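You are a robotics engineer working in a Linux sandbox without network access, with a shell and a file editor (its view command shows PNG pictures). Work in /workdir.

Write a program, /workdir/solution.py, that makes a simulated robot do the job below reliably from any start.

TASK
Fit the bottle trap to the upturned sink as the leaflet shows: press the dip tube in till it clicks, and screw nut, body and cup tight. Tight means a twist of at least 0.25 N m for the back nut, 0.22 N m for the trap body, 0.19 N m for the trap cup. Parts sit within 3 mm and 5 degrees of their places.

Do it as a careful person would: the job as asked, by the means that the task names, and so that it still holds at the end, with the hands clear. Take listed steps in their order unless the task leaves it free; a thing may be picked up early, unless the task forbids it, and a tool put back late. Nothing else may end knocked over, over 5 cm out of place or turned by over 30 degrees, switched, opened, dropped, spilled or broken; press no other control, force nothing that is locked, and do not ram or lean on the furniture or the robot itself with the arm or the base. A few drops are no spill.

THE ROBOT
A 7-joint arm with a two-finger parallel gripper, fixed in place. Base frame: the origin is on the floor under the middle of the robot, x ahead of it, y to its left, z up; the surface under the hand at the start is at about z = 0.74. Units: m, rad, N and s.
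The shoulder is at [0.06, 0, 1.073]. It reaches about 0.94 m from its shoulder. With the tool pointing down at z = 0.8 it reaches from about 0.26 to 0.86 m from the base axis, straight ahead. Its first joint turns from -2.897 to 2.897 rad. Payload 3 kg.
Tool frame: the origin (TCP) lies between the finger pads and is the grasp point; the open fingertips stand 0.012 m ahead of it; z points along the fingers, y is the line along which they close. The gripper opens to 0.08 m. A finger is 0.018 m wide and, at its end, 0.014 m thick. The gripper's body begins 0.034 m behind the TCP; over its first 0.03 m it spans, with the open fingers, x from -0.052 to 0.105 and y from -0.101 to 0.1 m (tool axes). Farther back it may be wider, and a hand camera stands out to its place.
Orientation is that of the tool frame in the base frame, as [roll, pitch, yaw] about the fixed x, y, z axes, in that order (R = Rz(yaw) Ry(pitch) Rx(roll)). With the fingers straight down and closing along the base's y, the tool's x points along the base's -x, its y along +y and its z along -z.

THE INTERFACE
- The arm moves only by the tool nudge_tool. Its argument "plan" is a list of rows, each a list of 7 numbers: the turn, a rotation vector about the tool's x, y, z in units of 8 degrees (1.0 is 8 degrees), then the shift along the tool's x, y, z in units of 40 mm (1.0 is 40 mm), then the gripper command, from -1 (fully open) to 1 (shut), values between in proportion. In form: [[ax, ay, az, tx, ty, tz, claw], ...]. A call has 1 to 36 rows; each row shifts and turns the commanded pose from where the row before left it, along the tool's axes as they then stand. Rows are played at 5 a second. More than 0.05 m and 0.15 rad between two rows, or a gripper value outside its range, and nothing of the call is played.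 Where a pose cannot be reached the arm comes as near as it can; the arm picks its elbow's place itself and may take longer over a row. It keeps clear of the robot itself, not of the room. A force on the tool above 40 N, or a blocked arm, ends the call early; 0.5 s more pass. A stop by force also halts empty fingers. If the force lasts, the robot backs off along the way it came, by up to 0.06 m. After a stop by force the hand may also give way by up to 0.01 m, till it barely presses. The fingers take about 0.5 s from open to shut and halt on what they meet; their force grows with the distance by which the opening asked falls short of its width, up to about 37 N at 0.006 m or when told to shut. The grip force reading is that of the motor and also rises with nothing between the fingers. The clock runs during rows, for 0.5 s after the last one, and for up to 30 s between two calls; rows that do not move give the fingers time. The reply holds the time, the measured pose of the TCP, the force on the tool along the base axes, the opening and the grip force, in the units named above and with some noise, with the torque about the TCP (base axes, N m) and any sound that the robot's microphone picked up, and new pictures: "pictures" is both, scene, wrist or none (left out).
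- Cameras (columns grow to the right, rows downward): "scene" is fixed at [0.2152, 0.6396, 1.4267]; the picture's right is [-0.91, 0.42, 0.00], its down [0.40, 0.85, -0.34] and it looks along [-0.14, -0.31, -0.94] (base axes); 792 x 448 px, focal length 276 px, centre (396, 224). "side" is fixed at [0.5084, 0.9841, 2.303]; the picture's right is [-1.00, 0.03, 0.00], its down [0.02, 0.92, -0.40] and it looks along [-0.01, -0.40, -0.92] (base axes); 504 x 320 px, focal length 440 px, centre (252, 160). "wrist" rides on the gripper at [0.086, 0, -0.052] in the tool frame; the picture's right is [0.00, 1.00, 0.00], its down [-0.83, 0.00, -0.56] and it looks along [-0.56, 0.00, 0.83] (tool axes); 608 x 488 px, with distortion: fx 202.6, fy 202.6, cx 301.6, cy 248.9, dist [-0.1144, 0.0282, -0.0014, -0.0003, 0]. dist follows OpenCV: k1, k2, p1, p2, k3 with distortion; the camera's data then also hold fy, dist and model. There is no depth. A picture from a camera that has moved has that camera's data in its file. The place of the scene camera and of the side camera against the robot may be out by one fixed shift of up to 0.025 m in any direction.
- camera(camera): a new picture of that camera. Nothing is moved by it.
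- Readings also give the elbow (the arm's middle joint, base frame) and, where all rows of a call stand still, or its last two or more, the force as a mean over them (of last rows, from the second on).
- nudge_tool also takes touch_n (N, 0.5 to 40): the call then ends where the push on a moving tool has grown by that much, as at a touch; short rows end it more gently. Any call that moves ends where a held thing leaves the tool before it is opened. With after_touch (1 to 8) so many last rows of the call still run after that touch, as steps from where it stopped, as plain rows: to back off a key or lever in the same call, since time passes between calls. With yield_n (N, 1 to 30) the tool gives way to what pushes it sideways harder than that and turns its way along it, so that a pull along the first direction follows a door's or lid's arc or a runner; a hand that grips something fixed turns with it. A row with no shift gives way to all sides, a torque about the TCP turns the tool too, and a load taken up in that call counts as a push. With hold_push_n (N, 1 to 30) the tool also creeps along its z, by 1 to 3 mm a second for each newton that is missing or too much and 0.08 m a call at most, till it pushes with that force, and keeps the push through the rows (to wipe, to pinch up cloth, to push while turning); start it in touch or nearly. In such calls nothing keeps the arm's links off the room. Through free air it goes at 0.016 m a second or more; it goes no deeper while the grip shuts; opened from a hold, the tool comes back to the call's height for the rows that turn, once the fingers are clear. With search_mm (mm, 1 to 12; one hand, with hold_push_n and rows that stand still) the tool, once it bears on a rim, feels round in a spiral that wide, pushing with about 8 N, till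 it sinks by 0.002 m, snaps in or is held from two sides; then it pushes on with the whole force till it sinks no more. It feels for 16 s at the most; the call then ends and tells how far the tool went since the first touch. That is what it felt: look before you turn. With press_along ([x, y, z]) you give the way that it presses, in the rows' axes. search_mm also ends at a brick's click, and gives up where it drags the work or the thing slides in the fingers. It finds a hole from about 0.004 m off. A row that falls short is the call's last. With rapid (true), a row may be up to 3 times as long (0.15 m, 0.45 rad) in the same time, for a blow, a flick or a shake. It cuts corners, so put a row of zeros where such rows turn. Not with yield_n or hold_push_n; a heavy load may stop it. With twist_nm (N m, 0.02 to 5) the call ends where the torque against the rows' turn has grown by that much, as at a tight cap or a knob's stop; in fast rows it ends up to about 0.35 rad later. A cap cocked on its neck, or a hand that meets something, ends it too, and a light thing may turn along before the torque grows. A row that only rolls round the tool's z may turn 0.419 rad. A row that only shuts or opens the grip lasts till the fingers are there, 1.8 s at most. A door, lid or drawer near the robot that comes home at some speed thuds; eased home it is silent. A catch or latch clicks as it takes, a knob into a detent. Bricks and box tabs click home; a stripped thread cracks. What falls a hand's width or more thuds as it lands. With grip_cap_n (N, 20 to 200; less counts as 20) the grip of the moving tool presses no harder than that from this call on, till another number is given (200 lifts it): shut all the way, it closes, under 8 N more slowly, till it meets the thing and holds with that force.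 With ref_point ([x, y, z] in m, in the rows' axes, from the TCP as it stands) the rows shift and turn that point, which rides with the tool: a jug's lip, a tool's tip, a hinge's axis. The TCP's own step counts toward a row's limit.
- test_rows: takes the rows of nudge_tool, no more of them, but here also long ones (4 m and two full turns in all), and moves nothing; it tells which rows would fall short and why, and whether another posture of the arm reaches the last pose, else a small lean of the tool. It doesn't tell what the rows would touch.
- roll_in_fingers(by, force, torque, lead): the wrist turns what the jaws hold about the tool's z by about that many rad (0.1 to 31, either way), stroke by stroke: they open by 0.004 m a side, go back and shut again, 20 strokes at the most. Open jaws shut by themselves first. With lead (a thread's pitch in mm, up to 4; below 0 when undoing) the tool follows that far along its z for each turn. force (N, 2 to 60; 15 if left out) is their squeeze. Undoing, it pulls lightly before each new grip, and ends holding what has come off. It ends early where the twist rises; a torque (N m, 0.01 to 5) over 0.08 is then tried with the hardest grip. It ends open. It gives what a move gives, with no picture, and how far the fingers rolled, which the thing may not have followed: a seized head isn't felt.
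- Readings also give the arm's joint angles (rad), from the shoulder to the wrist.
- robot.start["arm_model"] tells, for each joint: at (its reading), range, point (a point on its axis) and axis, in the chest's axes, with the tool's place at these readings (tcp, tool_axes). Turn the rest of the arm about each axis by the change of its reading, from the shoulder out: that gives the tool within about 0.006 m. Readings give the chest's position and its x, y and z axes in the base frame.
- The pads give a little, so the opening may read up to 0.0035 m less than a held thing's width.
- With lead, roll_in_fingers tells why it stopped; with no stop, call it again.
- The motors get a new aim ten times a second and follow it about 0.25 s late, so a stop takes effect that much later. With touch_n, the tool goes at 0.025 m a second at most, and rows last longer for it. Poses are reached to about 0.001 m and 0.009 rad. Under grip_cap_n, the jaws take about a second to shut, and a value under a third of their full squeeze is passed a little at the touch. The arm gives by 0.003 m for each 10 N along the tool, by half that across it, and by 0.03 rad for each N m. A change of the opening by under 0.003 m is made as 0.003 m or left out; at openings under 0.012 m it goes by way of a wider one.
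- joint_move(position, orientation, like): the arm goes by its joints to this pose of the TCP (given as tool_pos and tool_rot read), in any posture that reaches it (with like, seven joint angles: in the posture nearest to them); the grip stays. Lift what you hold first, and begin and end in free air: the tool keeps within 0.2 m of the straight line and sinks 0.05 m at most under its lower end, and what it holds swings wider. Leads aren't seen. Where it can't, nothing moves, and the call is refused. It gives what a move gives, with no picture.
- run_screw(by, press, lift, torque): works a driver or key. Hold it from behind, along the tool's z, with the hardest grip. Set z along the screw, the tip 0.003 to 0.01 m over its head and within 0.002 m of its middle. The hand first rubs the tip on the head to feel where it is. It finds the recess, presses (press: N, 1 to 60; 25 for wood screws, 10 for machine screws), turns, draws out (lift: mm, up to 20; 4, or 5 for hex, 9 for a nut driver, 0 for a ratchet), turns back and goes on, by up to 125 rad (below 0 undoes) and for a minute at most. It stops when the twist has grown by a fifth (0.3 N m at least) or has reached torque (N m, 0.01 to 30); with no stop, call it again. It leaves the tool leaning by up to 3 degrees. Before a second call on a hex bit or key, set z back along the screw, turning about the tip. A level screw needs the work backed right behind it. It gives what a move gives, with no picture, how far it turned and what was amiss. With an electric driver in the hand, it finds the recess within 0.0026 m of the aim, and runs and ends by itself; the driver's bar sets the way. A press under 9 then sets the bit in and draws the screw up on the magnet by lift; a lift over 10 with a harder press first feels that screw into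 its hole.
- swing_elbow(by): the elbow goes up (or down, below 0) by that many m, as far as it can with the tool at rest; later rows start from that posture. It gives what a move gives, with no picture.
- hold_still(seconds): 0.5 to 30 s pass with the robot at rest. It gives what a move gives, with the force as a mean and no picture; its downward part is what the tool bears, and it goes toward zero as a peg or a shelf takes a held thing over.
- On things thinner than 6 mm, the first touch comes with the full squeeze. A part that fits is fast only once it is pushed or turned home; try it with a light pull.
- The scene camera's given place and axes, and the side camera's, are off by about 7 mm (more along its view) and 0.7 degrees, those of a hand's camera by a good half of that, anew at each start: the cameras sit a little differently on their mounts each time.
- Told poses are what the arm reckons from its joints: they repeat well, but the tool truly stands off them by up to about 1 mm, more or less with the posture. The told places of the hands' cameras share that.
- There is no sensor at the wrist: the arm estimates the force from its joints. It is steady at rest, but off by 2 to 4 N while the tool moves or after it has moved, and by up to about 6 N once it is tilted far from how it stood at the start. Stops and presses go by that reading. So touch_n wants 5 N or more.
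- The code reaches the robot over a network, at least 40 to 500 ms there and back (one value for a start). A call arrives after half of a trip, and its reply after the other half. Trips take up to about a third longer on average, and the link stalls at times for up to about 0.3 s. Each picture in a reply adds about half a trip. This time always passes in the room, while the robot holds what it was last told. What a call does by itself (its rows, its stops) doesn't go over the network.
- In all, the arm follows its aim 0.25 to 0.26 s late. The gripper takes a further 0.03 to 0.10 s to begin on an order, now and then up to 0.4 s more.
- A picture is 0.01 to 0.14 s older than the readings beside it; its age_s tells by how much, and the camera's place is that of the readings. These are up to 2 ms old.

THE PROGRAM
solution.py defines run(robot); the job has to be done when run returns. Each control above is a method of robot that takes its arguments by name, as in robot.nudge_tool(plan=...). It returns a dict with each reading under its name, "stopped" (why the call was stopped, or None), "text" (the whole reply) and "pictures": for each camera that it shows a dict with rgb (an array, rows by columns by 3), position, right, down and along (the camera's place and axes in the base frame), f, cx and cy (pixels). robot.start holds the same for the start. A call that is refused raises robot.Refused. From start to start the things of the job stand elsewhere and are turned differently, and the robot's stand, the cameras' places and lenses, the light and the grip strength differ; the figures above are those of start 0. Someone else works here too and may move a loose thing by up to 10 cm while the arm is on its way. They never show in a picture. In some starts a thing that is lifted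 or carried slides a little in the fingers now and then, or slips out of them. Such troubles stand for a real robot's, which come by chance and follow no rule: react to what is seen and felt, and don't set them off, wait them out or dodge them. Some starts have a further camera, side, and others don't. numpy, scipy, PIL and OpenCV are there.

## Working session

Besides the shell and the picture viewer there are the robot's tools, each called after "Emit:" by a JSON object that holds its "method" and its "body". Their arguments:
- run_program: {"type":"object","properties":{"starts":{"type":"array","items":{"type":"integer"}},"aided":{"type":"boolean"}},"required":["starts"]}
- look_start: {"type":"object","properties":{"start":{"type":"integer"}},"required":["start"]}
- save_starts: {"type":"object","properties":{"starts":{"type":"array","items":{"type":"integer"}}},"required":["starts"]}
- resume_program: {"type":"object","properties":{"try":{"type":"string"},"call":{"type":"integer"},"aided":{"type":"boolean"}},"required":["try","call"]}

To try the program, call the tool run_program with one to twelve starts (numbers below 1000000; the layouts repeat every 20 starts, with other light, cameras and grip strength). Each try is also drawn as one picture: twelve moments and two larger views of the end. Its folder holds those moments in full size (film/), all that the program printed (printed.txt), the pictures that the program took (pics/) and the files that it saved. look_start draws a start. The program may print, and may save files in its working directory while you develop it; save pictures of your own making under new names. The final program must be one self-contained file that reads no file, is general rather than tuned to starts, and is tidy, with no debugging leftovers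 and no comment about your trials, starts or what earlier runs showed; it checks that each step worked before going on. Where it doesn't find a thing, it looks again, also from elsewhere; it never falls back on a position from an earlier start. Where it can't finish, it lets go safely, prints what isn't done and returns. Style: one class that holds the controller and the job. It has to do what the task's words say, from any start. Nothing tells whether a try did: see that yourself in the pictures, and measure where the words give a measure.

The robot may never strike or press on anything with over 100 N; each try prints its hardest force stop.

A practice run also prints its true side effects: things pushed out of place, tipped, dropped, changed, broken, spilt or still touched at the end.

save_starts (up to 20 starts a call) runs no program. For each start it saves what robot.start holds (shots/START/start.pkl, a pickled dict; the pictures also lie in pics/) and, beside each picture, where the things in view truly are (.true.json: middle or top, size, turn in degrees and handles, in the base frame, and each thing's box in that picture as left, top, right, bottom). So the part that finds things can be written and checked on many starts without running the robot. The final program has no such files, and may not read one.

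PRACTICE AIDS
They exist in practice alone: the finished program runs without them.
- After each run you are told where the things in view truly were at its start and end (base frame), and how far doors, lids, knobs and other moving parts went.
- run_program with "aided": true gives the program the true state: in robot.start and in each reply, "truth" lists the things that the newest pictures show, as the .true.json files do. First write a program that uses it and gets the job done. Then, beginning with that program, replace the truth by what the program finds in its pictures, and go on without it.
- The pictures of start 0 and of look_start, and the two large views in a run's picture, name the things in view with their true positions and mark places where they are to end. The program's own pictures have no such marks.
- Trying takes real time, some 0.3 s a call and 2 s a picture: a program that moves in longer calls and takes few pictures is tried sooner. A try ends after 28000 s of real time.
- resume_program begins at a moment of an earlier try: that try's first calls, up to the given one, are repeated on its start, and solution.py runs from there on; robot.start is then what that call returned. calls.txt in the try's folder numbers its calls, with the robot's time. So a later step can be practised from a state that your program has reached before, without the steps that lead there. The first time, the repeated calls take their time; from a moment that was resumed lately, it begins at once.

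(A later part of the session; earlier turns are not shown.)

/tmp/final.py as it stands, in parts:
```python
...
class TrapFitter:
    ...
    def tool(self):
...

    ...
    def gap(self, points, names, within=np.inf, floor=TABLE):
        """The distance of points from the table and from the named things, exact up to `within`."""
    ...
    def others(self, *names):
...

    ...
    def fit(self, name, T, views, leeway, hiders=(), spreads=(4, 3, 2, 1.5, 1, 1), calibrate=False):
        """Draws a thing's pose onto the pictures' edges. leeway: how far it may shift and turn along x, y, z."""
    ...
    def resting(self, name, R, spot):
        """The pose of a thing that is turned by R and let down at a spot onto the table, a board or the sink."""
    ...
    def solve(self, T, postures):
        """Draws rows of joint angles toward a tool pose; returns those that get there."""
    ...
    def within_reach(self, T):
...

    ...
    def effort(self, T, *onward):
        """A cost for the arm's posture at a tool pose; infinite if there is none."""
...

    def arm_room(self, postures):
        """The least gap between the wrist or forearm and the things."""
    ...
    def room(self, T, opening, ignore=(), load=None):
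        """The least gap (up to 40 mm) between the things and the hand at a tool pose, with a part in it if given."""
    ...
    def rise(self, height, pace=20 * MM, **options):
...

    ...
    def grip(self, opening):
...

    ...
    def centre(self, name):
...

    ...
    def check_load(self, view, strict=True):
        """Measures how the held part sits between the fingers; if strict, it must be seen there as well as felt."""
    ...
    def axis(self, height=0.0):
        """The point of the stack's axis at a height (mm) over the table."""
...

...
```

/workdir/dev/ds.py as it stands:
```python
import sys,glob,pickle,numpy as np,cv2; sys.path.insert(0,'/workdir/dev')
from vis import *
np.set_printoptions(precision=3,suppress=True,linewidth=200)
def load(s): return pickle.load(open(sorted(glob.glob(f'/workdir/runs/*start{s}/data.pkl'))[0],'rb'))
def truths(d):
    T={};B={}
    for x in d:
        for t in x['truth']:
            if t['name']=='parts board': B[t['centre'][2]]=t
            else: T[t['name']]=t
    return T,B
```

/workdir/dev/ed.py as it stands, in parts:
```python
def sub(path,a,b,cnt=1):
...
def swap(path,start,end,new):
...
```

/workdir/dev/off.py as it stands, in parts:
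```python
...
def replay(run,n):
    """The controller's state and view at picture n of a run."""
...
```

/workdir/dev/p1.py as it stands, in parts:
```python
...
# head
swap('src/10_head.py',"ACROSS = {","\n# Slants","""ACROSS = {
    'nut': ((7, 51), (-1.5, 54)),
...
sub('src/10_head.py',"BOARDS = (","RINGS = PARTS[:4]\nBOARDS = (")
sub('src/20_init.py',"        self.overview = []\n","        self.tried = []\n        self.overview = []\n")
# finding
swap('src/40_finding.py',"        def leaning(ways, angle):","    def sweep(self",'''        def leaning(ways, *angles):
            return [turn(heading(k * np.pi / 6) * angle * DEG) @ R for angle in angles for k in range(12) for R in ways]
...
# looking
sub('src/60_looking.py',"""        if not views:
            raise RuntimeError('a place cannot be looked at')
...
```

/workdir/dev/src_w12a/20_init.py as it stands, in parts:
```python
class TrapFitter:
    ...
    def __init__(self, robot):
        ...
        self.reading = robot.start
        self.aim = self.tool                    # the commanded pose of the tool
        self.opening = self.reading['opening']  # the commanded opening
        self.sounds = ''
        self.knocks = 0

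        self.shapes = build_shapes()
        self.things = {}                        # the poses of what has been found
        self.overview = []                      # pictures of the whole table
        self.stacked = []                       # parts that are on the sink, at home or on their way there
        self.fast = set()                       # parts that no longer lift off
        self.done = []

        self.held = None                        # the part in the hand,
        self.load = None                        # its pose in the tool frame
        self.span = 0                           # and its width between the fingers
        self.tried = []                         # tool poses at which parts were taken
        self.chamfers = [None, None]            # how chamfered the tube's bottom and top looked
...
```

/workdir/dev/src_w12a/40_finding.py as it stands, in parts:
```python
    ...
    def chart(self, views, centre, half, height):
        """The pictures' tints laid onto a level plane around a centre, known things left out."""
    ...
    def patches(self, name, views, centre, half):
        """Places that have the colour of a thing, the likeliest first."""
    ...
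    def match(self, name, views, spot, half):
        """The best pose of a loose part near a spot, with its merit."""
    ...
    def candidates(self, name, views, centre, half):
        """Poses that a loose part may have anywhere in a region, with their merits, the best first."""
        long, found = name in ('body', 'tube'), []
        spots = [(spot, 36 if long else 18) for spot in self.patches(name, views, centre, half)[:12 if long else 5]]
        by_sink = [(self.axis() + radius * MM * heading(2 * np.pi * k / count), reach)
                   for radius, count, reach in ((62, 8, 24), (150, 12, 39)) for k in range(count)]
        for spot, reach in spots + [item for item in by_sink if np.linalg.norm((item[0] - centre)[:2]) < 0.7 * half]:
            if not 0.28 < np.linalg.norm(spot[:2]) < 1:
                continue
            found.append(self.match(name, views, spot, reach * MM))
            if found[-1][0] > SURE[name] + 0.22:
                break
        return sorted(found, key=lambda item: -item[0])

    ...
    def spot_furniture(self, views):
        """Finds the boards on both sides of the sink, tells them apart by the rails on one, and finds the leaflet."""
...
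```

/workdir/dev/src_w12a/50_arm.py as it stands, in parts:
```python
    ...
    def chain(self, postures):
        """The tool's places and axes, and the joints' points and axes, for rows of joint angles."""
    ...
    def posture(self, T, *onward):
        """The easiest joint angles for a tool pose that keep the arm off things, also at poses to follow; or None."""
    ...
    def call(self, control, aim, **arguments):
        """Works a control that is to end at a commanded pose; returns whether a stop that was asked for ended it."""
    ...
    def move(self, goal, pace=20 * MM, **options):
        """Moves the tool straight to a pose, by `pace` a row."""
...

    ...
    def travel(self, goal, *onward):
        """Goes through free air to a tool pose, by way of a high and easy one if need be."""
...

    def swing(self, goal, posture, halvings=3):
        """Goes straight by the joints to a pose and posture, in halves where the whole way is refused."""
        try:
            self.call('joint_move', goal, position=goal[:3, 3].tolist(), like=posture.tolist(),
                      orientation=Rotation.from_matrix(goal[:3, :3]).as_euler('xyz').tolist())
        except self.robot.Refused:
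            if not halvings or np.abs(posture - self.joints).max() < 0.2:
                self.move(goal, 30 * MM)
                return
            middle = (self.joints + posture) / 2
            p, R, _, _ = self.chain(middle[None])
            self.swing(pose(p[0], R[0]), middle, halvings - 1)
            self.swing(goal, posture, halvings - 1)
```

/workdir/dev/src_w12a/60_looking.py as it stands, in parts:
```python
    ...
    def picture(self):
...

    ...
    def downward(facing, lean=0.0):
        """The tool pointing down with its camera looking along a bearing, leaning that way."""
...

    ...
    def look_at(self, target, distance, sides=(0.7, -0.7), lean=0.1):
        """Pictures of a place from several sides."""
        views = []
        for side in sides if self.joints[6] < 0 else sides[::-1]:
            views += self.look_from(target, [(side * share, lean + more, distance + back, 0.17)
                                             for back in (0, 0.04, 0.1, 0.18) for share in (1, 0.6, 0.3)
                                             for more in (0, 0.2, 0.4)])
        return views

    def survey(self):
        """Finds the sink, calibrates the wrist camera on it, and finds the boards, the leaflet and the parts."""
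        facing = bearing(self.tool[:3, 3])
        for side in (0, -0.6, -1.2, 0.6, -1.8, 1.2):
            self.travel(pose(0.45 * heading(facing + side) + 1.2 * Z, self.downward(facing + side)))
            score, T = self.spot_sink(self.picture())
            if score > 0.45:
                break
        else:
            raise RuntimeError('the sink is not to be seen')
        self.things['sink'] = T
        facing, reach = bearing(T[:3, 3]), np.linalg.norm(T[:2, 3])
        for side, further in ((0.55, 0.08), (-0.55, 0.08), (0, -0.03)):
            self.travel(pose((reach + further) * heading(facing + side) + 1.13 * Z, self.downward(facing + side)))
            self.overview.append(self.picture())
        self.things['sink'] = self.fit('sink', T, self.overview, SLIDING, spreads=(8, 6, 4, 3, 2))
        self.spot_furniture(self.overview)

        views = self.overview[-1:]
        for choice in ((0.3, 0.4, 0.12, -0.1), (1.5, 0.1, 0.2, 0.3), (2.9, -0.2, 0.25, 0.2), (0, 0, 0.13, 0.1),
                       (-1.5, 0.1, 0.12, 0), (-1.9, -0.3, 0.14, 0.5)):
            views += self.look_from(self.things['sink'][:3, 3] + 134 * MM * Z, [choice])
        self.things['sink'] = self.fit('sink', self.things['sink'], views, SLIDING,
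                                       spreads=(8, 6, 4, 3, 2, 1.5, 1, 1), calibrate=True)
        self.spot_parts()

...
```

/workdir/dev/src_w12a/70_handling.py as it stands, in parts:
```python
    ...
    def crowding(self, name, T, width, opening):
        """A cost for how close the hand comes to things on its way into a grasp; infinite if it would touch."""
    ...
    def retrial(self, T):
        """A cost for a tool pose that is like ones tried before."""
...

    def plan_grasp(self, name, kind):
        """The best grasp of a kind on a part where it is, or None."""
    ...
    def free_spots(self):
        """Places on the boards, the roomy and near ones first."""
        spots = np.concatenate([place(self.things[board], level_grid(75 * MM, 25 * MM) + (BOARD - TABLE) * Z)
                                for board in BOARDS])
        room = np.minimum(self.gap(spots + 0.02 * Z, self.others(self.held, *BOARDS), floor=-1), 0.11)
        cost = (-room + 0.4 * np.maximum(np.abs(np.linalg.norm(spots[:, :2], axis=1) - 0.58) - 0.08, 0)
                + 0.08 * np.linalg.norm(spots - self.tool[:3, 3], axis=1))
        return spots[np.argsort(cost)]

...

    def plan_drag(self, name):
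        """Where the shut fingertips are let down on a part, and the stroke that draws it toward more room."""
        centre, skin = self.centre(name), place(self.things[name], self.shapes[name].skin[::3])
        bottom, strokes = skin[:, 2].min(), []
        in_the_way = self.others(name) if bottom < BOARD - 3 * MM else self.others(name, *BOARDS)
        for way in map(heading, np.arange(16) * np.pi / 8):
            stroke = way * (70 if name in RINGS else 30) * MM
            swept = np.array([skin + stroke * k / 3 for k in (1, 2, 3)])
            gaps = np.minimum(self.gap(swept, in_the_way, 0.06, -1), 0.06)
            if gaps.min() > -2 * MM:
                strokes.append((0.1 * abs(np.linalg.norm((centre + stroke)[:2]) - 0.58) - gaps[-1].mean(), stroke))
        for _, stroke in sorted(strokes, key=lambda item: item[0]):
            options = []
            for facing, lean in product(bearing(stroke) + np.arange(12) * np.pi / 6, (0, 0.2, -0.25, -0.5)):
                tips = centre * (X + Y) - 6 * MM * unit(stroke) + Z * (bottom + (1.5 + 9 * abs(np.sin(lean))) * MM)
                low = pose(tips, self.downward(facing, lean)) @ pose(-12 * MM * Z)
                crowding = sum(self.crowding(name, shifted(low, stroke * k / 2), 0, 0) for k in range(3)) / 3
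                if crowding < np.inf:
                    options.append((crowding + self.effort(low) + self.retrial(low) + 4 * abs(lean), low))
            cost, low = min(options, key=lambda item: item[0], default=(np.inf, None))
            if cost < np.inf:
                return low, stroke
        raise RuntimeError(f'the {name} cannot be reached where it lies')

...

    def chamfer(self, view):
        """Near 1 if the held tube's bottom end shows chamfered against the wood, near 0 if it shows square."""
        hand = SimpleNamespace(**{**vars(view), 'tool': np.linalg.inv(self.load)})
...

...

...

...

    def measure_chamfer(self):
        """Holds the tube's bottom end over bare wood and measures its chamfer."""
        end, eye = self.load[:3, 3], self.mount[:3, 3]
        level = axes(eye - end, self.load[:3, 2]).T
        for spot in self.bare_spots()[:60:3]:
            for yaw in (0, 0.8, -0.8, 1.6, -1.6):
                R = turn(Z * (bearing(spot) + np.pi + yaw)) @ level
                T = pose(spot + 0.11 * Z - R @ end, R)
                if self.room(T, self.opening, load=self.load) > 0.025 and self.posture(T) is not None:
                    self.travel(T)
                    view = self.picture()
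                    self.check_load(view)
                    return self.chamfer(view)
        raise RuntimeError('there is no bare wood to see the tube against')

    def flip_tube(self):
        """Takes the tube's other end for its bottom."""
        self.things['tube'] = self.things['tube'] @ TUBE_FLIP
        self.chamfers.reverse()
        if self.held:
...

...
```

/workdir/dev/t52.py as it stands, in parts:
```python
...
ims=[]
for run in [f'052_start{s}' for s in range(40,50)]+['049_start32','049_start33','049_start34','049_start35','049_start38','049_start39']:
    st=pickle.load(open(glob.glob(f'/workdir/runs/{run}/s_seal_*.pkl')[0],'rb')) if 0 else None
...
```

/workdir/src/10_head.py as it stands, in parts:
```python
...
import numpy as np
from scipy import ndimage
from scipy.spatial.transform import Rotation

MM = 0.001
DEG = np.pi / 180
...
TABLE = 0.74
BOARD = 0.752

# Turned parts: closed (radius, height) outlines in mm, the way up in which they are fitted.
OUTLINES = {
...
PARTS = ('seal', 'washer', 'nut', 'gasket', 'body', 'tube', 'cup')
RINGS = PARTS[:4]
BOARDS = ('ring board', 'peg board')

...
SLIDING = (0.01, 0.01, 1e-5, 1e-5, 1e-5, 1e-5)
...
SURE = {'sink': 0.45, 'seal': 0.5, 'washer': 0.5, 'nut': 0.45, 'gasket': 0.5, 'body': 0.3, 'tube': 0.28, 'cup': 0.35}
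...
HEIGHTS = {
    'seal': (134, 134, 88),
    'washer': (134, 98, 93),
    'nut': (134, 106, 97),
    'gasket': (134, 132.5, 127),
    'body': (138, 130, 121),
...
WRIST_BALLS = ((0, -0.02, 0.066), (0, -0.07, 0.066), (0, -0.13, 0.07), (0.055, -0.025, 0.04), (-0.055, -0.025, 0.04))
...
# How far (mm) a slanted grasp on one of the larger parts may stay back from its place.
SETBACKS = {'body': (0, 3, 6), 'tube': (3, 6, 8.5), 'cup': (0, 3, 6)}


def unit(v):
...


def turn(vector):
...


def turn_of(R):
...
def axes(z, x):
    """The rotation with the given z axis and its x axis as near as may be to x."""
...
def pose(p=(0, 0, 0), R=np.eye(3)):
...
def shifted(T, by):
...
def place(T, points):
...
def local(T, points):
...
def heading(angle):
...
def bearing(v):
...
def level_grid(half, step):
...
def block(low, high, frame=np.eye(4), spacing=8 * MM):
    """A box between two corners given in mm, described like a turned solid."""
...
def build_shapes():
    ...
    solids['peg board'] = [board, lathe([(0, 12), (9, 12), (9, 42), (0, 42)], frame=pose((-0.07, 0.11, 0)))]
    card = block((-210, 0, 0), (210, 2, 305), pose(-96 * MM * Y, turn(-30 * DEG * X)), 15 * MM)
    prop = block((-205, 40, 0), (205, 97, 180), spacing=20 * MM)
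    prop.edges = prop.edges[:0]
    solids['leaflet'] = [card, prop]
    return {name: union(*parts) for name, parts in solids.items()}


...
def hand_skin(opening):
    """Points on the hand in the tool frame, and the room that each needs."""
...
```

View /workdir/dev/a.png

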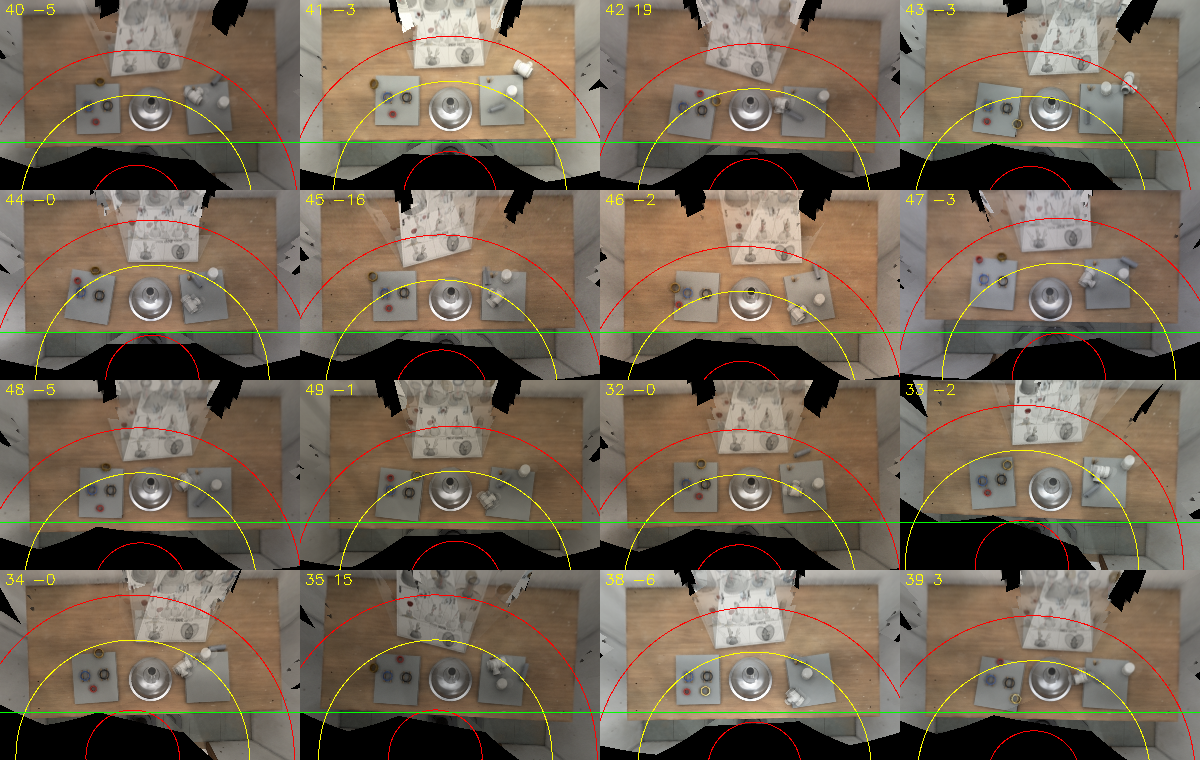

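```bash
cd /workdir; cat dev/ed.py; grep -n 'overview' src/*.py dev/harness.py; cat > /tmp/e1.py <<'E'
import sys; sys.path.insert(0,'/workdir/dev')
from ed import *
sub('src/10_head.py','''from scipy import ndimage
''','''from scipy import ndimage
from scipy.spatial import ConvexHull
''')
sub('src/10_head.py','''BOARD = 0.752
''','''BOARD = 0.752
REACH = 0.97
''')
sub('src/10_head.py','''    card = block((-210, 0, 0), (210, 2, 305), pose(-96 * MM * Y, turn(-30 * DEG * X)), 15 * MM)
    prop = block((-205, 40, 0), (205, 97, 180), spacing=20 * MM)
    prop.edges = prop.edges[:0]
    solids['leaflet'] = [card, prop]
''','''    slope = pose(-96 * MM * Y, turn(-30 * DEG * X))
    props = [block((-205, 3, 10), (205, 30, 295), slope, 20 * MM), block((-205, 40, 0), (205, 97, 180), spacing=20 * MM)]
    for prop in props:
        prop.edges = prop.edges[:0]
    solids['leaflet'] = [block((-210, 0, 0), (210, 2, 305), slope, 15 * MM)] + props
''')
sub('src/20_init.py','''        self.overview = []                      # pictures of the whole table
''','''        self.table_edge = None                  # the straight lines that bound the table
        self.bare_wood = None                   # places on it with nothing near
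''')
sub('src/40_finding.py','''            if not 0.28 < np.linalg.norm(spot[:2]) < 1:
                continue
            found.append(self.match(name, views, spot, reach * MM))
            if found[-1][0] > SURE[name] + 0.22:
                break
''','''            merit, T = self.match(name, views, spot, reach * MM)
            if self.inland(place(T, self.shapes[name].centre)) > -0.02:
                found.append((merit, T))
                if merit > SURE[name] + 0.22:
                    break
''')
sub('src/40_finding.py','''        spots = [(spot, 36 if long else 18) for spot in self.patches(name, views, centre, half)[:12 if long else 5]]
''','''        spots = self.patches(name, views, centre, half)
        spots = spots[(self.inland(spots) > -0.02) & (np.linalg.norm(spots[:, :2], axis=1) < REACH + 0.08)]
        spots = [(spot, 36 if long else 18) for spot in spots[:12 if long else 5]]
''')
open('src/40_finding.py','a').write('''
    def spot_table(self, views):
        """Finds the places that show nothing but wood, and from them and the boards the table's edge."""
        cells, tint, seen = self.chart(views, self.axis(), 0.78, TABLE)
        wood = ndimage.binary_closing(seen & (tint[..., 1] - tint[..., 2] > 0.2), iterations=2)
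        self.bare_wood = cells[::4, ::4][ndimage.distance_transform_edt(wood)[::4, ::4] * 3 * MM > 0.04]
        inner = [self.bare_wood] + [place(self.things[board], level_grid(0.09, 0.18)) for board in BOARDS]
        self.table_edge = ConvexHull(np.concatenate(inner)[:, :2]).equations - [0, 0, 0.04]

    def inland(self, points):
        """How far places lie within the table's edge."""
        return -(points[..., :2] @ self.table_edge[:, :2].T + self.table_edge[:, 2]).max(-1)

    def safety(self, points):
        """How far, up to 0.2 m, a part may roll from places before it is off the table or out of reach."""
        return np.minimum(self.inland(points), REACH - np.linalg.norm(points[..., :2], axis=-1)).clip(max=0.2)
''')
swap('src/60_looking.py','''        for side, further in ((0.55''','''        for choice in''','''        views = []
        for side, further in ((0.55, 0.08), (-0.55, 0.08), (0, -0.03)):
            self.travel(pose((reach + further) * heading(facing + side) + 1.13 * Z, self.downward(facing + side)))
            views.append(self.picture())
        self.things['sink'] = self.fit('sink', T, views, SLIDING, spreads=(8, 6, 4, 3, 2))
        self.spot_furniture(views)
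        self.spot_table(views)

        views = views[-1:]
''')
s=open('src/50_arm.py').read(); i=s.index('    def swing(')
open('src/50_arm.py','w').write(s[:i]+'''    def swing(self, goal, posture, halvings=4):
        """Goes straight by the joints to a pose and posture.

        Where that bends the tool's way much, the arm would seek a way of its own, so it is taken in halves.
        """
        places, turns, _, _ = self.chain(np.linspace(self.joints, posture, 9))
        chord = np.linspace(places[0], places[-1], 9)
        if np.linalg.norm(places - chord, axis=1).max() < 0.12 and places[:, 2].min() > chord[:, 2].min() - 0.025:
            with suppress(self.robot.Refused):
                self.call('joint_move', goal, position=goal[:3, 3].tolist(), like=posture.tolist(),
                          orientation=Rotation.from_matrix(goal[:3, :3]).as_euler('xyz').tolist())
                return
        if halvings and np.abs(posture - self.joints).max() > 0.2:
            self.swing(pose(places[4], turns[4]), (self.joints + posture) / 2, halvings - 1)
            self.swing(goal, posture, halvings - 1)
        else:
            self.move(goal, 30 * MM)
''')
E
python /tmp/e1.py; sed -n '/def survey/,/spot_parts()/p' src/60_looking.py
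```

```text
def sub(path,a,b,cnt=1):
    path='/workdir/'+path
    s=open(path).read(); assert a in s,(path,a); open(path,'w').write(s.replace(a,b,cnt))
def swap(path,start,end,new):
    path='/workdir/'+path
    s=open(path).read(); a=s.index(start); b=s.index(end,a+1) if end else len(s); open(path,'w').write(s[:a]+new+s[b:])
src/20_init.py:16:        self.overview = []                      # pictures of the whole table
src/60_looking.py:47:            self.overview.append(self.picture())
src/60_looking.py:48:        self.things['sink'] = self.fit('sink', T, self.overview, SLIDING, spreads=(8, 6, 4, 3, 2))
src/60_looking.py:49:        self.spot_furniture(self.overview)
src/60_looking.py:51:        views = self.overview[-1:]
src/70_handling.py:253:        """Places where the overview shows nothing but wood, the near ones first."""
src/70_handling.py:254:        cells, tint, seen = self.chart(self.overview, self.things['sink'][:3, 3], 0.66, TABLE)
    def survey(self):
        """Finds the sink, calibrates the wrist camera on it, and finds the boards, the leaflet and the parts."""
        facing = bearing(self.tool[:3, 3])
        for side in (0, -0.6, -1.2, 0.6, -1.8, 1.2):
            self.travel(pose(0.45 * heading(facing + side) + 1.2 * Z, self.downward(facing + side)))
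            score, T = self.spot_sink(self.picture())
            if score > 0.45:
                break
        else:
            raise RuntimeError('the sink is not to be seen')
        self.things['sink'] = T
        facing, reach = bearing(T[:3, 3]), np.linalg.norm(T[:2, 3])
        views = []
        for side, further in ((0.55, 0.08), (-0.55, 0.08), (0, -0.03)):
            self.travel(pose((reach + further) * heading(facing + side) + 1.13 * Z, self.downward(facing + side)))
            views.append(self.picture())
        self.things['sink'] = self.fit('sink', T, views, SLIDING, spreads=(8, 6, 4, 3, 2))
        self.spot_furniture(views)
        self.spot_table(views)

        views = views[-1:]
        for choice in ((0.3, 0.4, 0.12, -0.1), (1.5, 0.1, 0.2, 0.3), (2.9, -0.2, 0.25, 0.2), (0, 0, 0.13, 0.1),
                       (-1.5, 0.1, 0.12, 0), (-1.9, -0.3, 0.14, 0.5)):
            views += self.look_from(self.things['sink'][:3, 3] + 134 * MM * Z, [choice])
        self.things['sink'] = self.fit('sink', self.things['sink'], views, SLIDING,
                                       spreads=(8, 6, 4, 3, 2, 1.5, 1, 1), calibrate=True)
        self.spot_parts()
```

```bash
cd /workdir; cat > /tmp/e2.py <<'E'
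import sys; sys.path.insert(0,'/workdir/dev')
from ed import *
swap('src/70_handling.py','    def plan_drag(','    def chamfer(','''    def strokes(self, name):
        """The shifts by which a part can be slid, those toward room and away from the table's edge first."""
        skin, found = place(self.things[name], self.shapes[name].skin[::3]), []
        in_the_way = self.others(name) if skin[:, 2].min() < BOARD - 3 * MM else self.others(name, *BOARDS)
        for length, k in product((70, 35) if name in RINGS else (35,), range(24)):
            stroke = length * MM * heading(k * np.pi / 12)
            gaps = np.minimum(self.gap(np.array([skin + stroke * n / 4 for n in range(1, 5)]), in_the_way, 0.06, -1), 0.06)
            if gaps.min() > -2.5 * MM:
                found.append((gaps[-1].mean() + 0.5 * self.safety(self.centre(name) + stroke), stroke))
        return [stroke for _, stroke in sorted(found, key=lambda item: -item[0])]

    def plan_drag(self, name):
        """The opening and the pose at which the hand is let down on a part, and the stroke that it then makes.

        It works with the shut fingertips or, where the palm needs to be to one side, with one finger of the open hand.
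        """
        heights = place(self.things[name], self.shapes[name].skin)[:, 2]
        for stroke in self.strokes(name)[:12]:
            best, least = None, np.inf
            for lean, finger, k in product((0, -0.25, 0.25, -0.5, 0.5, -0.8, 0.8, -1.1), (0, -1, 1), range(18)):
                cost, opening = 4 * abs(lean) + abs(finger), 0.08 * abs(finger)
                tips = self.centre(name) * (X + Y) - 6 * MM * unit(stroke)
                tips[2] = max(heights.min() + (1.5 + 9 * abs(np.sin(lean))) * MM, heights.max() - 14 * MM)
                R = self.downward(bearing(tips) + k * np.pi / 9, lean) @ turn(X * finger * 8 * DEG)
                low = pose(tips, R) @ pose(-12 * MM * Z - finger * 47 * MM * Y)
                for share in (0, 1, 0.5):
                    if cost < least:
                        cost += self.crowding(name, shifted(low, stroke * share), opening, opening) / 3
                if cost < least:
                    cost += self.retrial(low) + self.effort(low, shifted(low, stroke), shifted(low, 0.05 * Z))
                    best, least = ((opening, low, stroke), cost) if cost < least else (best, least)
            if best:
                return best
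        raise RuntimeError(f'the {name} cannot be reached where it lies')

    def drag(self, name):
        """Draws a part that no grasp reaches into the open, with a fingertip in its bore or on its back."""
        opening, low, stroke = self.plan_drag(name)
        self.tried.append(low)
        self.grip(opening)
        self.travel(shifted(low, 0.04 * Z), low, shifted(low, stroke))
        if self.move(low, MM, touch_n=5):
            self.move(shifted(self.aim, stroke), 2 * MM, hold_push_n=4, press_along=(-self.aim[2, :3]).tolist())
        else:
            self.move(shifted(self.aim, stroke), 2 * MM, touch_n=12)
        self.things[name] = shifted(self.things[name], 0.7 * (self.tool - low)[:3, 3] * (X + Y))
        self.rise(0.05, 8 * MM)

''')
swap('src/70_handling.py','    def measure_chamfer(','    def flip_tube(','''    def measure_chamfer(self):
        """Holds the tube's bottom end over bare wood, well within the table, and measures its chamfer."""
        end, eye = self.load[:3, 3], self.mount[:3, 3]
        level = axes(eye - end, self.load[:3, 2]).T
        spots = self.bare_wood[self.gap(self.bare_wood, self.others('tube'), 0.06, -1) > 0.05]
        cost = 0.15 * np.linalg.norm(spots - self.tool[:3, 3], axis=1) - self.safety(spots)
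        for spot in spots[np.argsort(cost)][:400:10]:
            poses = [pose(spot + 0.1 * Z - R @ end, R) for R in turn(Z * np.arange(12)[:, None] * np.pi / 6) @ level]
            cost, T = min(((np.linalg.norm(turn_of(T[:3, :3].T @ self.tool[:3, :3])) + self.effort(T), T) for T in poses
                           if self.room(T, self.opening, load=self.load) > 0.025),
                          key=lambda item: item[0], default=(np.inf, None))
            if cost < np.inf:
                self.travel(T)
                view = self.picture()
                self.check_load(view)
                return self.chamfer(view)
        raise RuntimeError('there is no bare wood to see the tube against')

''')
sub('src/70_handling.py','''        cost = (-room + 0.4 * np.maximum(np.abs(np.linalg.norm(spots[:, :2], axis=1) - 0.58) - 0.08, 0)
                + 0.08 * np.linalg.norm(spots - self.tool[:3, 3], axis=1))
''','''        cost = (-room + 0.4 * np.maximum(np.abs(np.linalg.norm(spots[:, :2], axis=1) - 0.58) - 0.08, 0)
                + 0.08 * np.linalg.norm(spots - self.tool[:3, 3], axis=1) - 0.3 * self.safety(spots))
''')
E
python /tmp/e2.py; cat >> dev/off.py <<'E'
def with_table(run,n=None):
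    """State after the survey (or at picture n), with the table's outline."""
    views=[replay(run,k)[1] for k in (2,3,4)]
    if n is None:
        n=next(k for k in range(10,30) if 'seal' in pickle.load(open(f'/workdir/runs/{run}/m{k:03d}.pkl','rb'))['state']['things'])
    f,v=replay(run,n); keep=f.things; f.things={k:T for k,T in keep.items() if k not in PARTS}; f.spot_table(views); f.things=keep; f.aim=f.tool
    return f,v
E
cat > dev/t53.py <<'E'
from off import *
run='052_start48'
n=int(sorted(glob.glob(f'/workdir/runs/{run}/m???.pkl'))[-1][-7:-4])
f,v=with_table(run,n); name='nut'
print('inland',f.inland(f.axis()),[f.inland(f.things[b][:3,3]) for b in BOARDS])
for i in range(4):
    t=time.time()
    plan=next(filter(None,(f.plan_grasp(name,k) for k in ('fitting','righting','across','upturned'))),None)
    if plan: print('grasp',plan.cost); break
    print([(s*1000).round() for s in f.strokes(name)[:5]])
    op,low,stroke=f.plan_drag(name)
    print(op,low[:3,3]*1000,low[:3,2],stroke*1000,time.time()-t, 'room',f.room(low,op,(name,)))
    pts,_=hand_skin(op); P=place(low,pts); print([P[(pts[:,1]*s>0)&(pts[:,2]>0.011),2].min() for s in (-1,1)])
    f.things[name]=shifted(f.things[name],stroke*0.85)
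E
cd dev; python t53.py
```

```text
inland 0.2521320343559635 [np.float64(0.23112784904192352), np.float64(0.22790759949099587)]
[array([-34.,   9.,   0.]), array([-30.,  17.,   0.]), array([-35.,   0.,   0.]), array([-25.,  25.,   0.]), array([-17.,  30.,   0.])]Traceback (most recent call last):
  File "/workdir/dev/t53.py", line 11, in <module>
    op,low,stroke=f.plan_drag(name)
                  ~~~~~~~~~~~^^^^^^
  File "<string>", line 1396, in plan_drag
RuntimeError: the nut cannot be reached where it lies
```

```bash
cd /workdir; cat > dev/t54.py <<'E'
from off import *
run='052_start48'
n=int(sorted(glob.glob(f'/workdir/runs/{run}/m???.pkl'))[-1][-7:-4])
f,v=with_table(run,n); name='nut'
h=place(f.things[name],f.shapes[name].skin)[:,2]; print(h.min(),h.max())
stroke=f.strokes(name)[1]
res=[]
for up in (2,6):
  for finger in (0,-1,1):
   pts,need=hand_skin(0.08*abs(finger))
   for k in range(36):
    for lean in (-0.4,-0.25,-0.12,0,0.12,0.25,0.4):
      for side in (-8,0,8):
        R=f.downward(k*10*DEG,lean)@turn(X*side*DEG)
        tips=f.centre(name)*(X+Y)-6*MM*unit(stroke)+Z*(h.min()+(up+9*abs(np.sin(lean)))*MM)
        T=pose(tips,R)@pose(-12*MM*Z-finger*47*MM*Y)
        gs=[]
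        for s,b in ((0,0),(1,0),(0,0.036)):
            g=(f.gap(place(shifted(T,stroke*s),pts-b*Z),f.others(name),0.03)-need); g=g[~((pts[:,2]>0.005)&(pts[:,1]*finger>=0))]; gs.append(g.min()*1000)
        res.append((min(gs),up,finger,k*10,lean,side,T,gs))
res.sort(key=lambda r:-r[0])
for r in res[:25]: print('%.1f'%(r[0]),r[1:6],np.round(r[7]),'%.1f'%f.effort(r[6]),f.posture(r[6]) is not None)
E
cd dev; python t54.py
```

```text
0.74 0.7569485648564616
-0.9 (6, -1, 40, 0, 0) [-1. -1. 19.] 3.7 True
-2.3 (2, -1, 40, 0, 0) [-2. -1. 16.] inf False
-2.5 (6, -1, 40, -0.12, -8) [-3.  3. 12.] inf False
-2.7 (6, -1, 60, -0.25, -8) [-3.  3.  6.] inf False
-3.2 (6, 1, 270, 0, 8) [-3.  3.  8.] inf False
-3.3 (2, -1, 60, -0.25, -8) [-3.  1.  4.] inf False
-3.4 (6, 1, 50, -0.25, 8) [-3. -0.  4.] inf False
-3.5 (2, -1, 40, -0.12, -8) [-3.  1. 10.] inf False
-3.5 (6, 1, 40, -0.25, 8) [-4. -1.  6.] inf False
-3.6 (6, -1, 70, -0.25, -8) [-4.  1.  4.] inf False
-4.0 (6, -1, 50, -0.25, -8) [-4. -0.  4.] inf False
-4.0 (6, 1, 290, 0.25, 0) [-4. -2.  7.] inf False
-4.4 (6, 0, 50, -0.25, 8) [-4. -2.  2.] inf False
-4.5 (6, -1, 40, -0.12, 0) [-4. -1.  7.] inf False
-4.5 (6, 0, 60, -0.25, 8) [-5. -2.  3.] inf False
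-4.6 (6, -1, 50, -0.25, 0) [-3. -5.  3.] inf False
-4.8 (2, -1, 50, -0.25, -8) [-5. -2.  2.] inf False
-4.8 (6, 1, 270, 0.12, 8) [-5. -2.  4.] inf False
-4.9 (6, -1, 50, -0.12, 0) [-4. -5. 16.] inf False
-5.0 (6, -1, 50, -0.12, -8) [-5.  7. 17.] inf False
-5.3 (2, 1, 270, 0, 8) [-5.  1.  6.] inf False
-5.4 (2, -1, 50, -0.12, 0) [-5. -5. 14.] inf False
-5.5 (2, -1, 70, -0.25, -8) [-6. -1.  2.] inf False
-5.5 (2, -1, 50, -0.25, 0) [-6. -6.  1.] inf False
-5.6 (2, -1, 60, -0.25, 0) [-6. -6.  6.] inf False
```

```bash
cd /workdir; cat >> dev/t54.py <<'E'
print('---')
for r in res[:10]+[x for x in res if x[2]!=0 and x[3] in (220,230,210)][:8]:
    pts,need=hand_skin(0.08*abs(r[2])); keep=~((pts[:,2]>0.005)&(pts[:,1]*r[2]>=0)); pts,need=pts[keep],need[keep]
    out=[]
    for s in (0,1):
      for k in ('sink','leaflet','ring board'):
        g=f.gap(place(shifted(r[6],stroke*s),pts),[k],0.03,-1)-need
        if g.min()<0.004: out.append(f'{s} {k} {g.min()*1000:.0f} {(pts[g.argmin()]*1000).round()}')
    print(r[1:6],out)
print(local(f.things['leaflet'],place(f.things['ring board'],np.array([[.13,.145,0],[-.13,.145,0],[.13,-.145,0],[-.13,-.145,0]])))*1000)
E
cd dev; python t54.py | sed -n '/---/,$p'
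```

```text
---
(6, -1, 40, 0, 0) ['0 sink -1 [  23. -102.  -34.]', '0 leaflet 1 [-53.  25. -44.]', '1 sink 4 [  23. -102.  -34.]', '1 ring board -1 [ 9. 40.  8.]']
(2, -1, 40, 0, 0) ['0 sink -2 [  23. -102.  -34.]', '0 leaflet -1 [-53.  25. -44.]', '1 sink 3 [  23. -102.  -34.]', '1 ring board -1 [ 9. 40.  5.]']
(6, -1, 40, -0.12, -8) ['0 sink 0 [  23. -102.  -34.]', '0 leaflet -3 [-53.  25. -44.]', '1 sink 3 [  23. -102.  -34.]']
(6, -1, 60, -0.25, -8) ['0 sink 2 [106. -23. -34.]', '0 leaflet -3 [-53. -25. -44.]', '1 leaflet 3 [-53. -25. -44.]']
(6, 1, 270, 0, 8) ['0 sink -3 [-53.  12. -44.]', '0 leaflet -2 [ 23. 102. -34.]', '1 leaflet 3 [ 23. 102. -34.]']
(2, -1, 60, -0.25, -8) ['0 sink -2 [106. -23. -34.]', '0 leaflet -3 [-53. -25. -44.]', '0 ring board 2 [-9. 40. 12.]', '1 leaflet 1 [-53. -25. -44.]', '1 ring board 2 [-9. 40. 12.]']
(6, 1, 50, -0.25, 8) ['0 sink -3 [ 92.  12. -34.]', '0 leaflet -3 [-53. -25. -44.]', '1 sink 0 [ 78. -23. -34.]', '1 leaflet -0 [-53.  25. -44.]']
(2, -1, 40, -0.12, -8) ['0 sink -0 [  33. -104.  -54.]', '0 leaflet -3 [-53.  12. -44.]', '1 sink 1 [  33. -104.  -54.]', '1 leaflet 2 [-53.  12. -44.]']
(6, 1, 40, -0.25, 8) ['0 sink -4 [ 78. -12. -34.]', '0 leaflet -3 [-53.  25. -44.]', '1 sink -1 [  9. -54.  12.]', '1 leaflet 2 [-53.  25. -44.]']
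(6, -1, 70, -0.25, -8) ['0 sink -2 [ 92. -23. -34.]', '0 leaflet -4 [ -33. -104.  -54.]', '1 leaflet 1 [ -33. -104.  -54.]']
(6, 1, 230, -0.25, 0) ['0 sink -9 [-33. 104. -54.]', '0 leaflet -11 [106.  23. -34.]', '0 ring board -6 [ -9. -47.  12.]', '1 sink -6 [-33. 104. -54.]', '1 leaflet -6 [106.  23. -34.]', '1 ring board -6 [ -9. -40.  12.]']
(6, 1, 230, -0.25, 8) ['0 sink -13 [-33. 104. -54.]', '0 leaflet -9 [106.  23. -34.]', '1 sink -12 [-33. 104. -54.]', '1 leaflet -4 [106.   0. -34.]']
(2, 1, 230, -0.25, 0) ['0 sink -12 [-33. 104. -54.]', '0 leaflet -13 [106.  23. -34.]', '0 ring board -6 [ -9. -40.   8.]', '1 sink -8 [-33. 104. -54.]', '1 leaflet -8 [106.  23. -34.]', '1 ring board -6 [ -9. -40.   8.]']
(2, 1, 230, -0.25, 8) ['0 sink -15 [-33. 104. -54.]', '0 leaflet -11 [106.  23. -34.]', '0 ring board 2 [ -9. -40.  12.]', '1 sink -14 [-33. 104. -54.]', '1 leaflet -6 [106.  23. -34.]', '1 ring board 2 [ -9. -40.  12.]']
(6, -1, 230, 0, 0) ['0 sink -14 [-53.  25. -44.]', '0 leaflet -14 [106. -23. -72.]', '1 sink -15 [-53.  25. -44.]', '1 leaflet -14 [ 92.  23. -47.]']
(6, 1, 230, -0.4, -8) ['0 sink -15 [-33. 104. -54.]', '0 leaflet -4 [106. -12. -34.]', '0 ring board -6 [ -9. -54.  -2.]', '1 sink -9 [-33. 104. -54.]', '1 ring board -6 [  0. -54.   2.]']
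(6, 1, 230, 0, 0) ['0 leaflet -15 [106. -12. -72.]', '0 ring board -6 [ -9. -44.  12.]', '1 leaflet -14 [106.  23. -60.]', '1 ring board -6 [ -9. -40.  12.]']
(2, 1, 230, 0, 0) ['0 leaflet -15 [ 78.  23. -34.]', '0 ring board -6 [ -9. -40.   8.]', '1 leaflet -15 [ 92.  23. -47.]', '1 ring board -6 [  0. -40.   8.]']
[[-212.36 -133.66   -0.  ]
 [-470.56 -103.1    -0.  ]
 [-246.44 -421.65   -0.  ]
 [-504.63 -391.09   -0.  ]]
```

```bash
cd /workdir; sed -i 's/for up in (2,6):/for up in (6,11):/; s/-6\*MM\*unit(stroke)/+8*MM*unit(stroke)/' dev/t54.py; cd dev; python t54.py | sed '/---/,$d' | head -22
```

```text
0.74 0.7569485648564616
6.9 (11, -1, 50, -0.12, -8) [ 7. 11. 22.] inf False
3.9 (6, -1, 50, -0.12, -8) [ 4.  6. 19.] inf False
2.5 (11, 1, 270, 0, 8) [ 2.  8. 17.] inf False
2.0 (11, -1, 60, -0.25, -8) [ 2.  8. 11.] inf False
1.6 (11, -1, 40, -0.12, -8) [ 2.  8. 17.] inf False
0.4 (11, -1, 70, -0.25, -8) [0. 6. 9.] inf False
-0.0 (6, 1, 270, 0, 8) [-0.  6. 15.] inf False
-0.3 (6, -1, 40, -0.12, -8) [-0.  7. 14.] inf False
-0.5 (6, -1, 60, -0.25, -8) [-0.  5.  9.] inf False
-1.0 (11, -1, 50, -0.12, 0) [ 0. -1. 21.] inf False
-1.0 (11, -1, 40, 0, 0) [ 2. -1. 23.] 3.5 True
-1.0 (11, -1, 60, -0.25, 0) [-1. -1. 12.] inf False
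-1.0 (11, -1, 50, 0, 0) [-1. -1. 24.] 3.2 True
-1.0 (11, -1, 70, -0.25, 0) [-1. -1. 16.] inf False
-1.0 (11, 1, 260, 0.12, 0) [-1. -1.  8.] 3.7 True
-1.0 (11, -1, 80, -0.25, 0) [-1. -1. 12.] 3.2 True
-1.0 (11, 1, 260, 0.25, 0) [-1. -1.  5.] 3.8 True
-1.0 (11, 1, 280, 0.12, 0) [ 3. -1. 18.] inf False
-1.0 (11, 1, 270, 0.12, 0) [-1. -1. 20.] 3.9 True
-1.0 (11, 1, 260, 0, 0) [-1. -1. 10.] 3.7 True
-1.0 (11, 1, 270, 0, 0) [-1. -1. 28.] 3.9 True
```

```bash
cd /workdir; cat >> dev/t54.py <<'E'
print('+++')
for r in res[:4]+res[10:13]:
    T=r[6]; qs=f.solve(T,np.array([(0.8,0.5,0,1.9,a,0.7,b) for a in (-1.2,0,1.2) for b in (-2.8,-0.8,1.2)]))
    print(r[1:6],f.within_reach(T),len(qs),[round(f.arm_room(q[None])*1000) for q in qs])
    q=qs[0]; _,R,points,ways=f.chain(q[None])
    for x,z,rad in WRIST_BALLS:
        c=points[:,6]+R@(x,0,z); print('   ',local(T,c)[0]*1000,{k:round((f.gap(c,[k],0.1,-1)[0]-rad)*1000) for k in ('sink','leaflet')},end='')
    print()
E
cd dev; python t54.py | sed -n '/+++/,$p'
```

```text
+++
(11, -1, 50, -0.12, -8) True 8 [2, 2, 2, 2, 2, 2, 2, 2]
    [  -0.03   -0.07 -120.  ] {'sink': 20, 'leaflet': 25}    [  -0.03   -0.07 -170.  ] {'sink': 21, 'leaflet': 44}    [  -0.03   -0.07 -230.  ] {'sink': 1926, 'leaflet': 63}    [  54.97   -0.07 -125.  ] {'sink': 46, 'leaflet': 103}    [ -55.03   -0.07 -125.  ] {'sink': 1847, 'leaflet': 2}
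(6, -1, 50, -0.12, -8) True 8 [-1, -1, -1, -1, -1, -1, -1, -1]
    [  -0.03   -0.07 -120.  ] {'sink': 19, 'leaflet': 22}    [  -0.03   -0.07 -170.  ] {'sink': 20, 'leaflet': 41}    [  -0.03   -0.07 -230.  ] {'sink': 1921, 'leaflet': 61}    [  54.97   -0.07 -125.  ] {'sink': 46, 'leaflet': 101}    [ -55.03   -0.07 -125.  ] {'sink': 1842, 'leaflet': -1}
(11, 1, 270, 0, 8) True 0 []Traceback (most recent call last):
  File "/workdir/dev/t54.py", line 37, in <module>
    q=qs[0]; _,R,points,ways=f.chain(q[None])
      ~~^^^
IndexError: index 0 is out of bounds for axis 0 with size 0
```

```bash
cd /workdir; cat > /tmp/e3.py <<'E'
import sys; sys.path.insert(0,'/workdir/dev')
from ed import *
swap('src/70_handling.py','''        heights = place(self.things[name], self.shapes[name].skin)[:, 2]
        for stroke''','''                for share in (0, 1, 0.5)''','''        heights = place(self.things[name], self.shapes[name].skin)[:, 2]
        for stroke in self.strokes(name)[:12]:
            best, least = None, np.inf
            for dip, lean, finger, k in product((14, 6), DRAG_LEANS, (0, -1, 1), range(24)):
                cost, opening = 4 * abs(lean) + abs(finger) - dip / 8, 0.08 * abs(finger)
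                tips = self.centre(name) + unit(stroke) * (3 + 5 * abs(finger) if name in RINGS else -6) * MM
                tips[2] = max(heights.min() + (1.5 + 9 * abs(np.sin(lean))) * MM, heights.max() - dip * MM)
                R = self.downward(bearing(tips) + k * np.pi / 12, lean) @ turn(X * finger * 4 * DEG)
                low = pose(tips, R) @ pose(-12 * MM * Z - finger * 47 * MM * Y)
''')
sub('src/10_head.py','''SETBACKS = {'body': (0, 3, 6), 'tube': (3, 6, 8.5), 'cup': (0, 3, 6)}
''','''SETBACKS = {'body': (0, 3, 6), 'tube': (3, 6, 8.5), 'cup': (0, 3, 6)}
DRAG_LEANS = (0, -0.12, 0.12, -0.25, 0.25, -0.5, 0.5, -0.8, 0.8, -1.1)
''')
E
python /tmp/e3.py; cd dev; python t53.py
cat > t55.py <<'E'
# coverage: can a part that lies anywhere be got?
from off import *
import os
runs=[f'052_start{s}' for s in range(40,50)]+['049_start32','049_start33','049_start34','049_start35','049_start38','049_start39']
names=sys.argv[1].split(','); N=int(sys.argv[2]); zone=sys.argv[3]; rng=np.random.default_rng(int(sys.argv[4]))
out=[]
for run in runs:
    f,v=with_table(run); base=dict(f.things); axis=f.axis()
    R0=turn(Z*(bearing(base['ring board'][:3,3]-base['peg board'][:3,3])-np.pi))
    for name in names:
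        for i in range(N):
            f.things=dict(base); f.tried=[]; f.stacked=list(PARTS[:PARTS.index(name)])
            for k in f.stacked: f.things[k]=pose(f.axis(HEIGHTS[k][2]),turn(Z*-1.6))
            f.things.pop(name,None)
            for _ in range(3000):
                if zone=='sink': spot=axis+heading(rng.uniform(0,6.3))*rng.uniform(0.13,0.23)
                else: spot=axis+R0@[rng.uniform(-.7,.7),rng.uniform(-.25,.45),0]
                if f.inland(spot)<0.03 or np.linalg.norm(spot[:2])>1.03: continue
                if zone=='far' and np.linalg.norm(spot[:2])<0.85: continue
                R=turn(Z*rng.uniform(0,6.3))@(turn(X*np.pi*rng.integers(2)) if name in RINGS else turn(X*np.pi/2)@turn(Z*np.pi*rng.integers(2)))
                if name in('seal','washer'): R=np.eye(3)
                T=f.resting(name,R,spot); sk=place(T,f.shapes[name].skin)
                if f.gap(sk,f.others(),0.01,-1).min()<-0.002: continue
                if sk[:,2].min()>0.745 and not any((np.abs(local(base[b],spot)[:2])<(0.128,0.143)).all() for b in BOARDS): continue
                if local(base['leaflet'],spot)[1]>-0.09 and abs(local(base['leaflet'],spot)[0])<0.22: continue
                break
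            f.things[name]=T; t=time.time(); res='loop'; drags=0
            for step in range(5):
                kinds=('fitting','across') if name=='tube' else ('fitting','righting','across','upturned')
                plan=next(filter(None,(f.plan_grasp(name,k) for k in kinds)),None)
                if not plan and name=='tube':
                    f.flip_tube(); plan=f.plan_grasp(name,'fitting')
                if plan: res='ok'; break
                try: op,low,stroke=f.plan_drag(name)
                except RuntimeError: res='stuck'; break
                f.tried.append(low); drags+=1; f.things[name]=shifted(f.things[name],stroke*0.85)
            rel=(spot-axis)@R0
            out.append((name,res,drags,rel[0],rel[1],np.linalg.norm(spot[:2]),time.time()-t))
            if res!='ok': print(run,name,res,drags,(rel[:2]*1000).round(),'r %.2f'%np.linalg.norm(spot[:2]),'rs %.0f'%(1000*np.linalg.norm(rel[:2])),'leaflet',(local(base['leaflet'],spot)[:2]*1000).round(),'%.0fs'%(time.time()-t),flush=True)
for name in names:
    o=[x for x in out if x[0]==name]
    print(name,len(o),'direct',sum(x[1]=='ok' and x[2]==0 for x in o),'dragged',sum(x[1]=='ok' and x[2]>0 for x in o),'fail',sum(x[1]!='ok' for x in o),'max time %.0f'%max(x[-1] for x in o))
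E
(timeout 560 python t55.py nut,washer 3 sink 0 > c1.txt 2>&1 &  timeout 560 python t55.py gasket,seal 3 sink 1 > c2.txt 2>&1; wait); cat c1.txt c2.txt
```

```text
inland 0.2521320343559635 [np.float64(0.23112784904192352), np.float64(0.22790759949099587)]
[array([-34.,   9.,   0.]), array([-30.,  17.,   0.]), array([-35.,   0.,   0.]), array([-25.,  25.,   0.]), array([-17.,  30.,   0.])]
0.08 [464.75 561.52 766.2 ] [-0.05  0.05 -1.  ] [-33.81   9.06   0.  ] 1.4324016571044922 room 0.0022201532544552753
[np.float64(0.7504602695402527), np.float64(0.7570173780722004)]
[array([30., 17.,  0.]), array([34.,  9.,  0.]), array([25., 25.,  0.]), array([-35.,   0.,   0.]), array([-34.,  -9.,   0.])]
0.08 [427.98 555.95 766.2 ] [-0.06  0.03 -1.  ] [-35.   0.   0.] 5.003201961517334 room 0.0010116721028779318
[np.float64(0.7570173780722004), np.float64(0.7504602695402527)]
[array([35.,  0.,  0.]), array([34.,  9.,  0.]), array([34., -9.,  0.]), array([30., 17.,  0.]), array([25., 25.,  0.])]
0.08 [410.25 543.9  766.2 ] [-0.07  0.01 -1.  ] [35.  0.  0.] 1.7557904720306396 room 0.005018876440812458
[np.float64(0.7570173780722004), np.float64(0.7504602695402527)]
[array([30., 17.,  0.]), array([34.,  9.,  0.]), array([25., 25.,  0.]), array([-35.,   0.,   0.]), array([-34.,  -9.,   0.])]
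0.08 [427.98 555.95 766.2 ] [-0.06  0.03 -1.  ] [-35.   0.   0.] 4.984687566757202 room 0.0010116721028779318
[np.float64(0.7570173780722004), np.float64(0.7504602695402527)]
052_start40 washer stuck 0 [ -3. 197.] r 0.82 rs 197 leaflet [  16. -120.] 18s
052_start42 nut loop 5 [132. -78.] r 0.51 rs 153 leaflet [ 281. -300.] 23s
052_start42 washer stuck 0 [154.  62.] r 0.65 rs 167 leaflet [ 257. -160.] 25s
052_start42 washer stuck 0 [160.  73.] r 0.66 rs 176 leaflet [ 259. -148.] 25s
049_start34 washer stuck 0 [126.  77.] r 0.59 rs 147 leaflet [  -1. -237.] 32s
049_start38 washer stuck 0 [  4. 181.] r 0.72 rs 181 leaflet [   7. -128.] 25s
049_start39 washer stuck 0 [143.  63.] r 0.69 rs 156 leaflet [ 108. -203.] 34s
nut 48 direct 46 dragged 1 fail 1 max time 23
washer 48 direct 39 dragged 3 fail 6 max time 43
052_start43 gasket stuck 0 [ 30. 191.] r 0.83 rs 193 leaflet [ -57. -115.] 14s
052_start44 seal stuck 0 [ 12. 150.] r 0.64 rs 150 leaflet [ -70. -169.] 30s
052_start47 seal stuck 0 [157.  96.] r 0.59 rs 184 leaflet [ 111. -293.] 29s
052_start48 gasket stuck 0 [ -9. 134.] r 0.74 rs 135 leaflet [ -61. -133.] 17s
052_start49 seal stuck 0 [ 15. 176.] r 0.77 rs 177 leaflet [  27. -109.] 25s
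```

```bash
cd /workdir/dev; cat c2.txt | tail -2; cat > t56.py <<'E'
from off import *
run='052_start48'
n=int(sorted(glob.glob(f'/workdir/runs/{run}/m???.pkl'))[-1][-7:-4])
f,v=with_table(run,n); name='nut'; T0=f.things[name]
L=f.things['leaflet']
ims=np.zeros((700,900,3),'uint8')
def px(p): q=local(L,p); return (int(700+q[0]*2000),int(100-(q[1]+0.096)*2000))
for k in ('sink','ring board','leaflet'):
    for p in place(f.things[k],f.shapes[k].skin):
        if p[2]<0.755: cv2.circle(ims,px(p),1,(128,128,128))
for x in np.arange(-0.27,0.06,0.015):
  for y in np.arange(-0.32,-0.11,0.015):
    spot=place(L,np.array([x,y,0])); T=f.resting(name,turn(Z*(x*100+y*57)),spot)
    if np.linalg.norm((spot-f.axis())[:2])<0.14 or f.gap(place(T,f.shapes[name].skin),f.others(name),0.01,-1).min()<-0.003: continue
    if T[2,3]>0.745 and not (np.abs(local(f.things['ring board'],spot)[:2])<(0.128,0.143)).all(): continue
    f.things[name]=T
    ok=[bool(f.plan_grasp(name,k)) for k in ('fitting',)]
    ok2=ok[0] or any(f.plan_grasp(name,k) for k in ('righting','across'))
    cv2.circle(ims,px(spot),8,(0,255,0) if ok[0] else (0,255,255) if ok2 else (0,0,255),-1)
cv2.circle(ims,px(T0[:3,3]),56,(255,255,0),1)
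cv2.imwrite('a.png',ims)
E
python t56.py
```

```text
052_start48 gasket stuck 0 [ -9. 134.] r 0.74 rs 135 leaflet [ -61. -133.] 17s
052_start49 seal stuck 0 [ 15. 176.] r 0.77 rs 177 leaflet [  27. -109.] 25s
```

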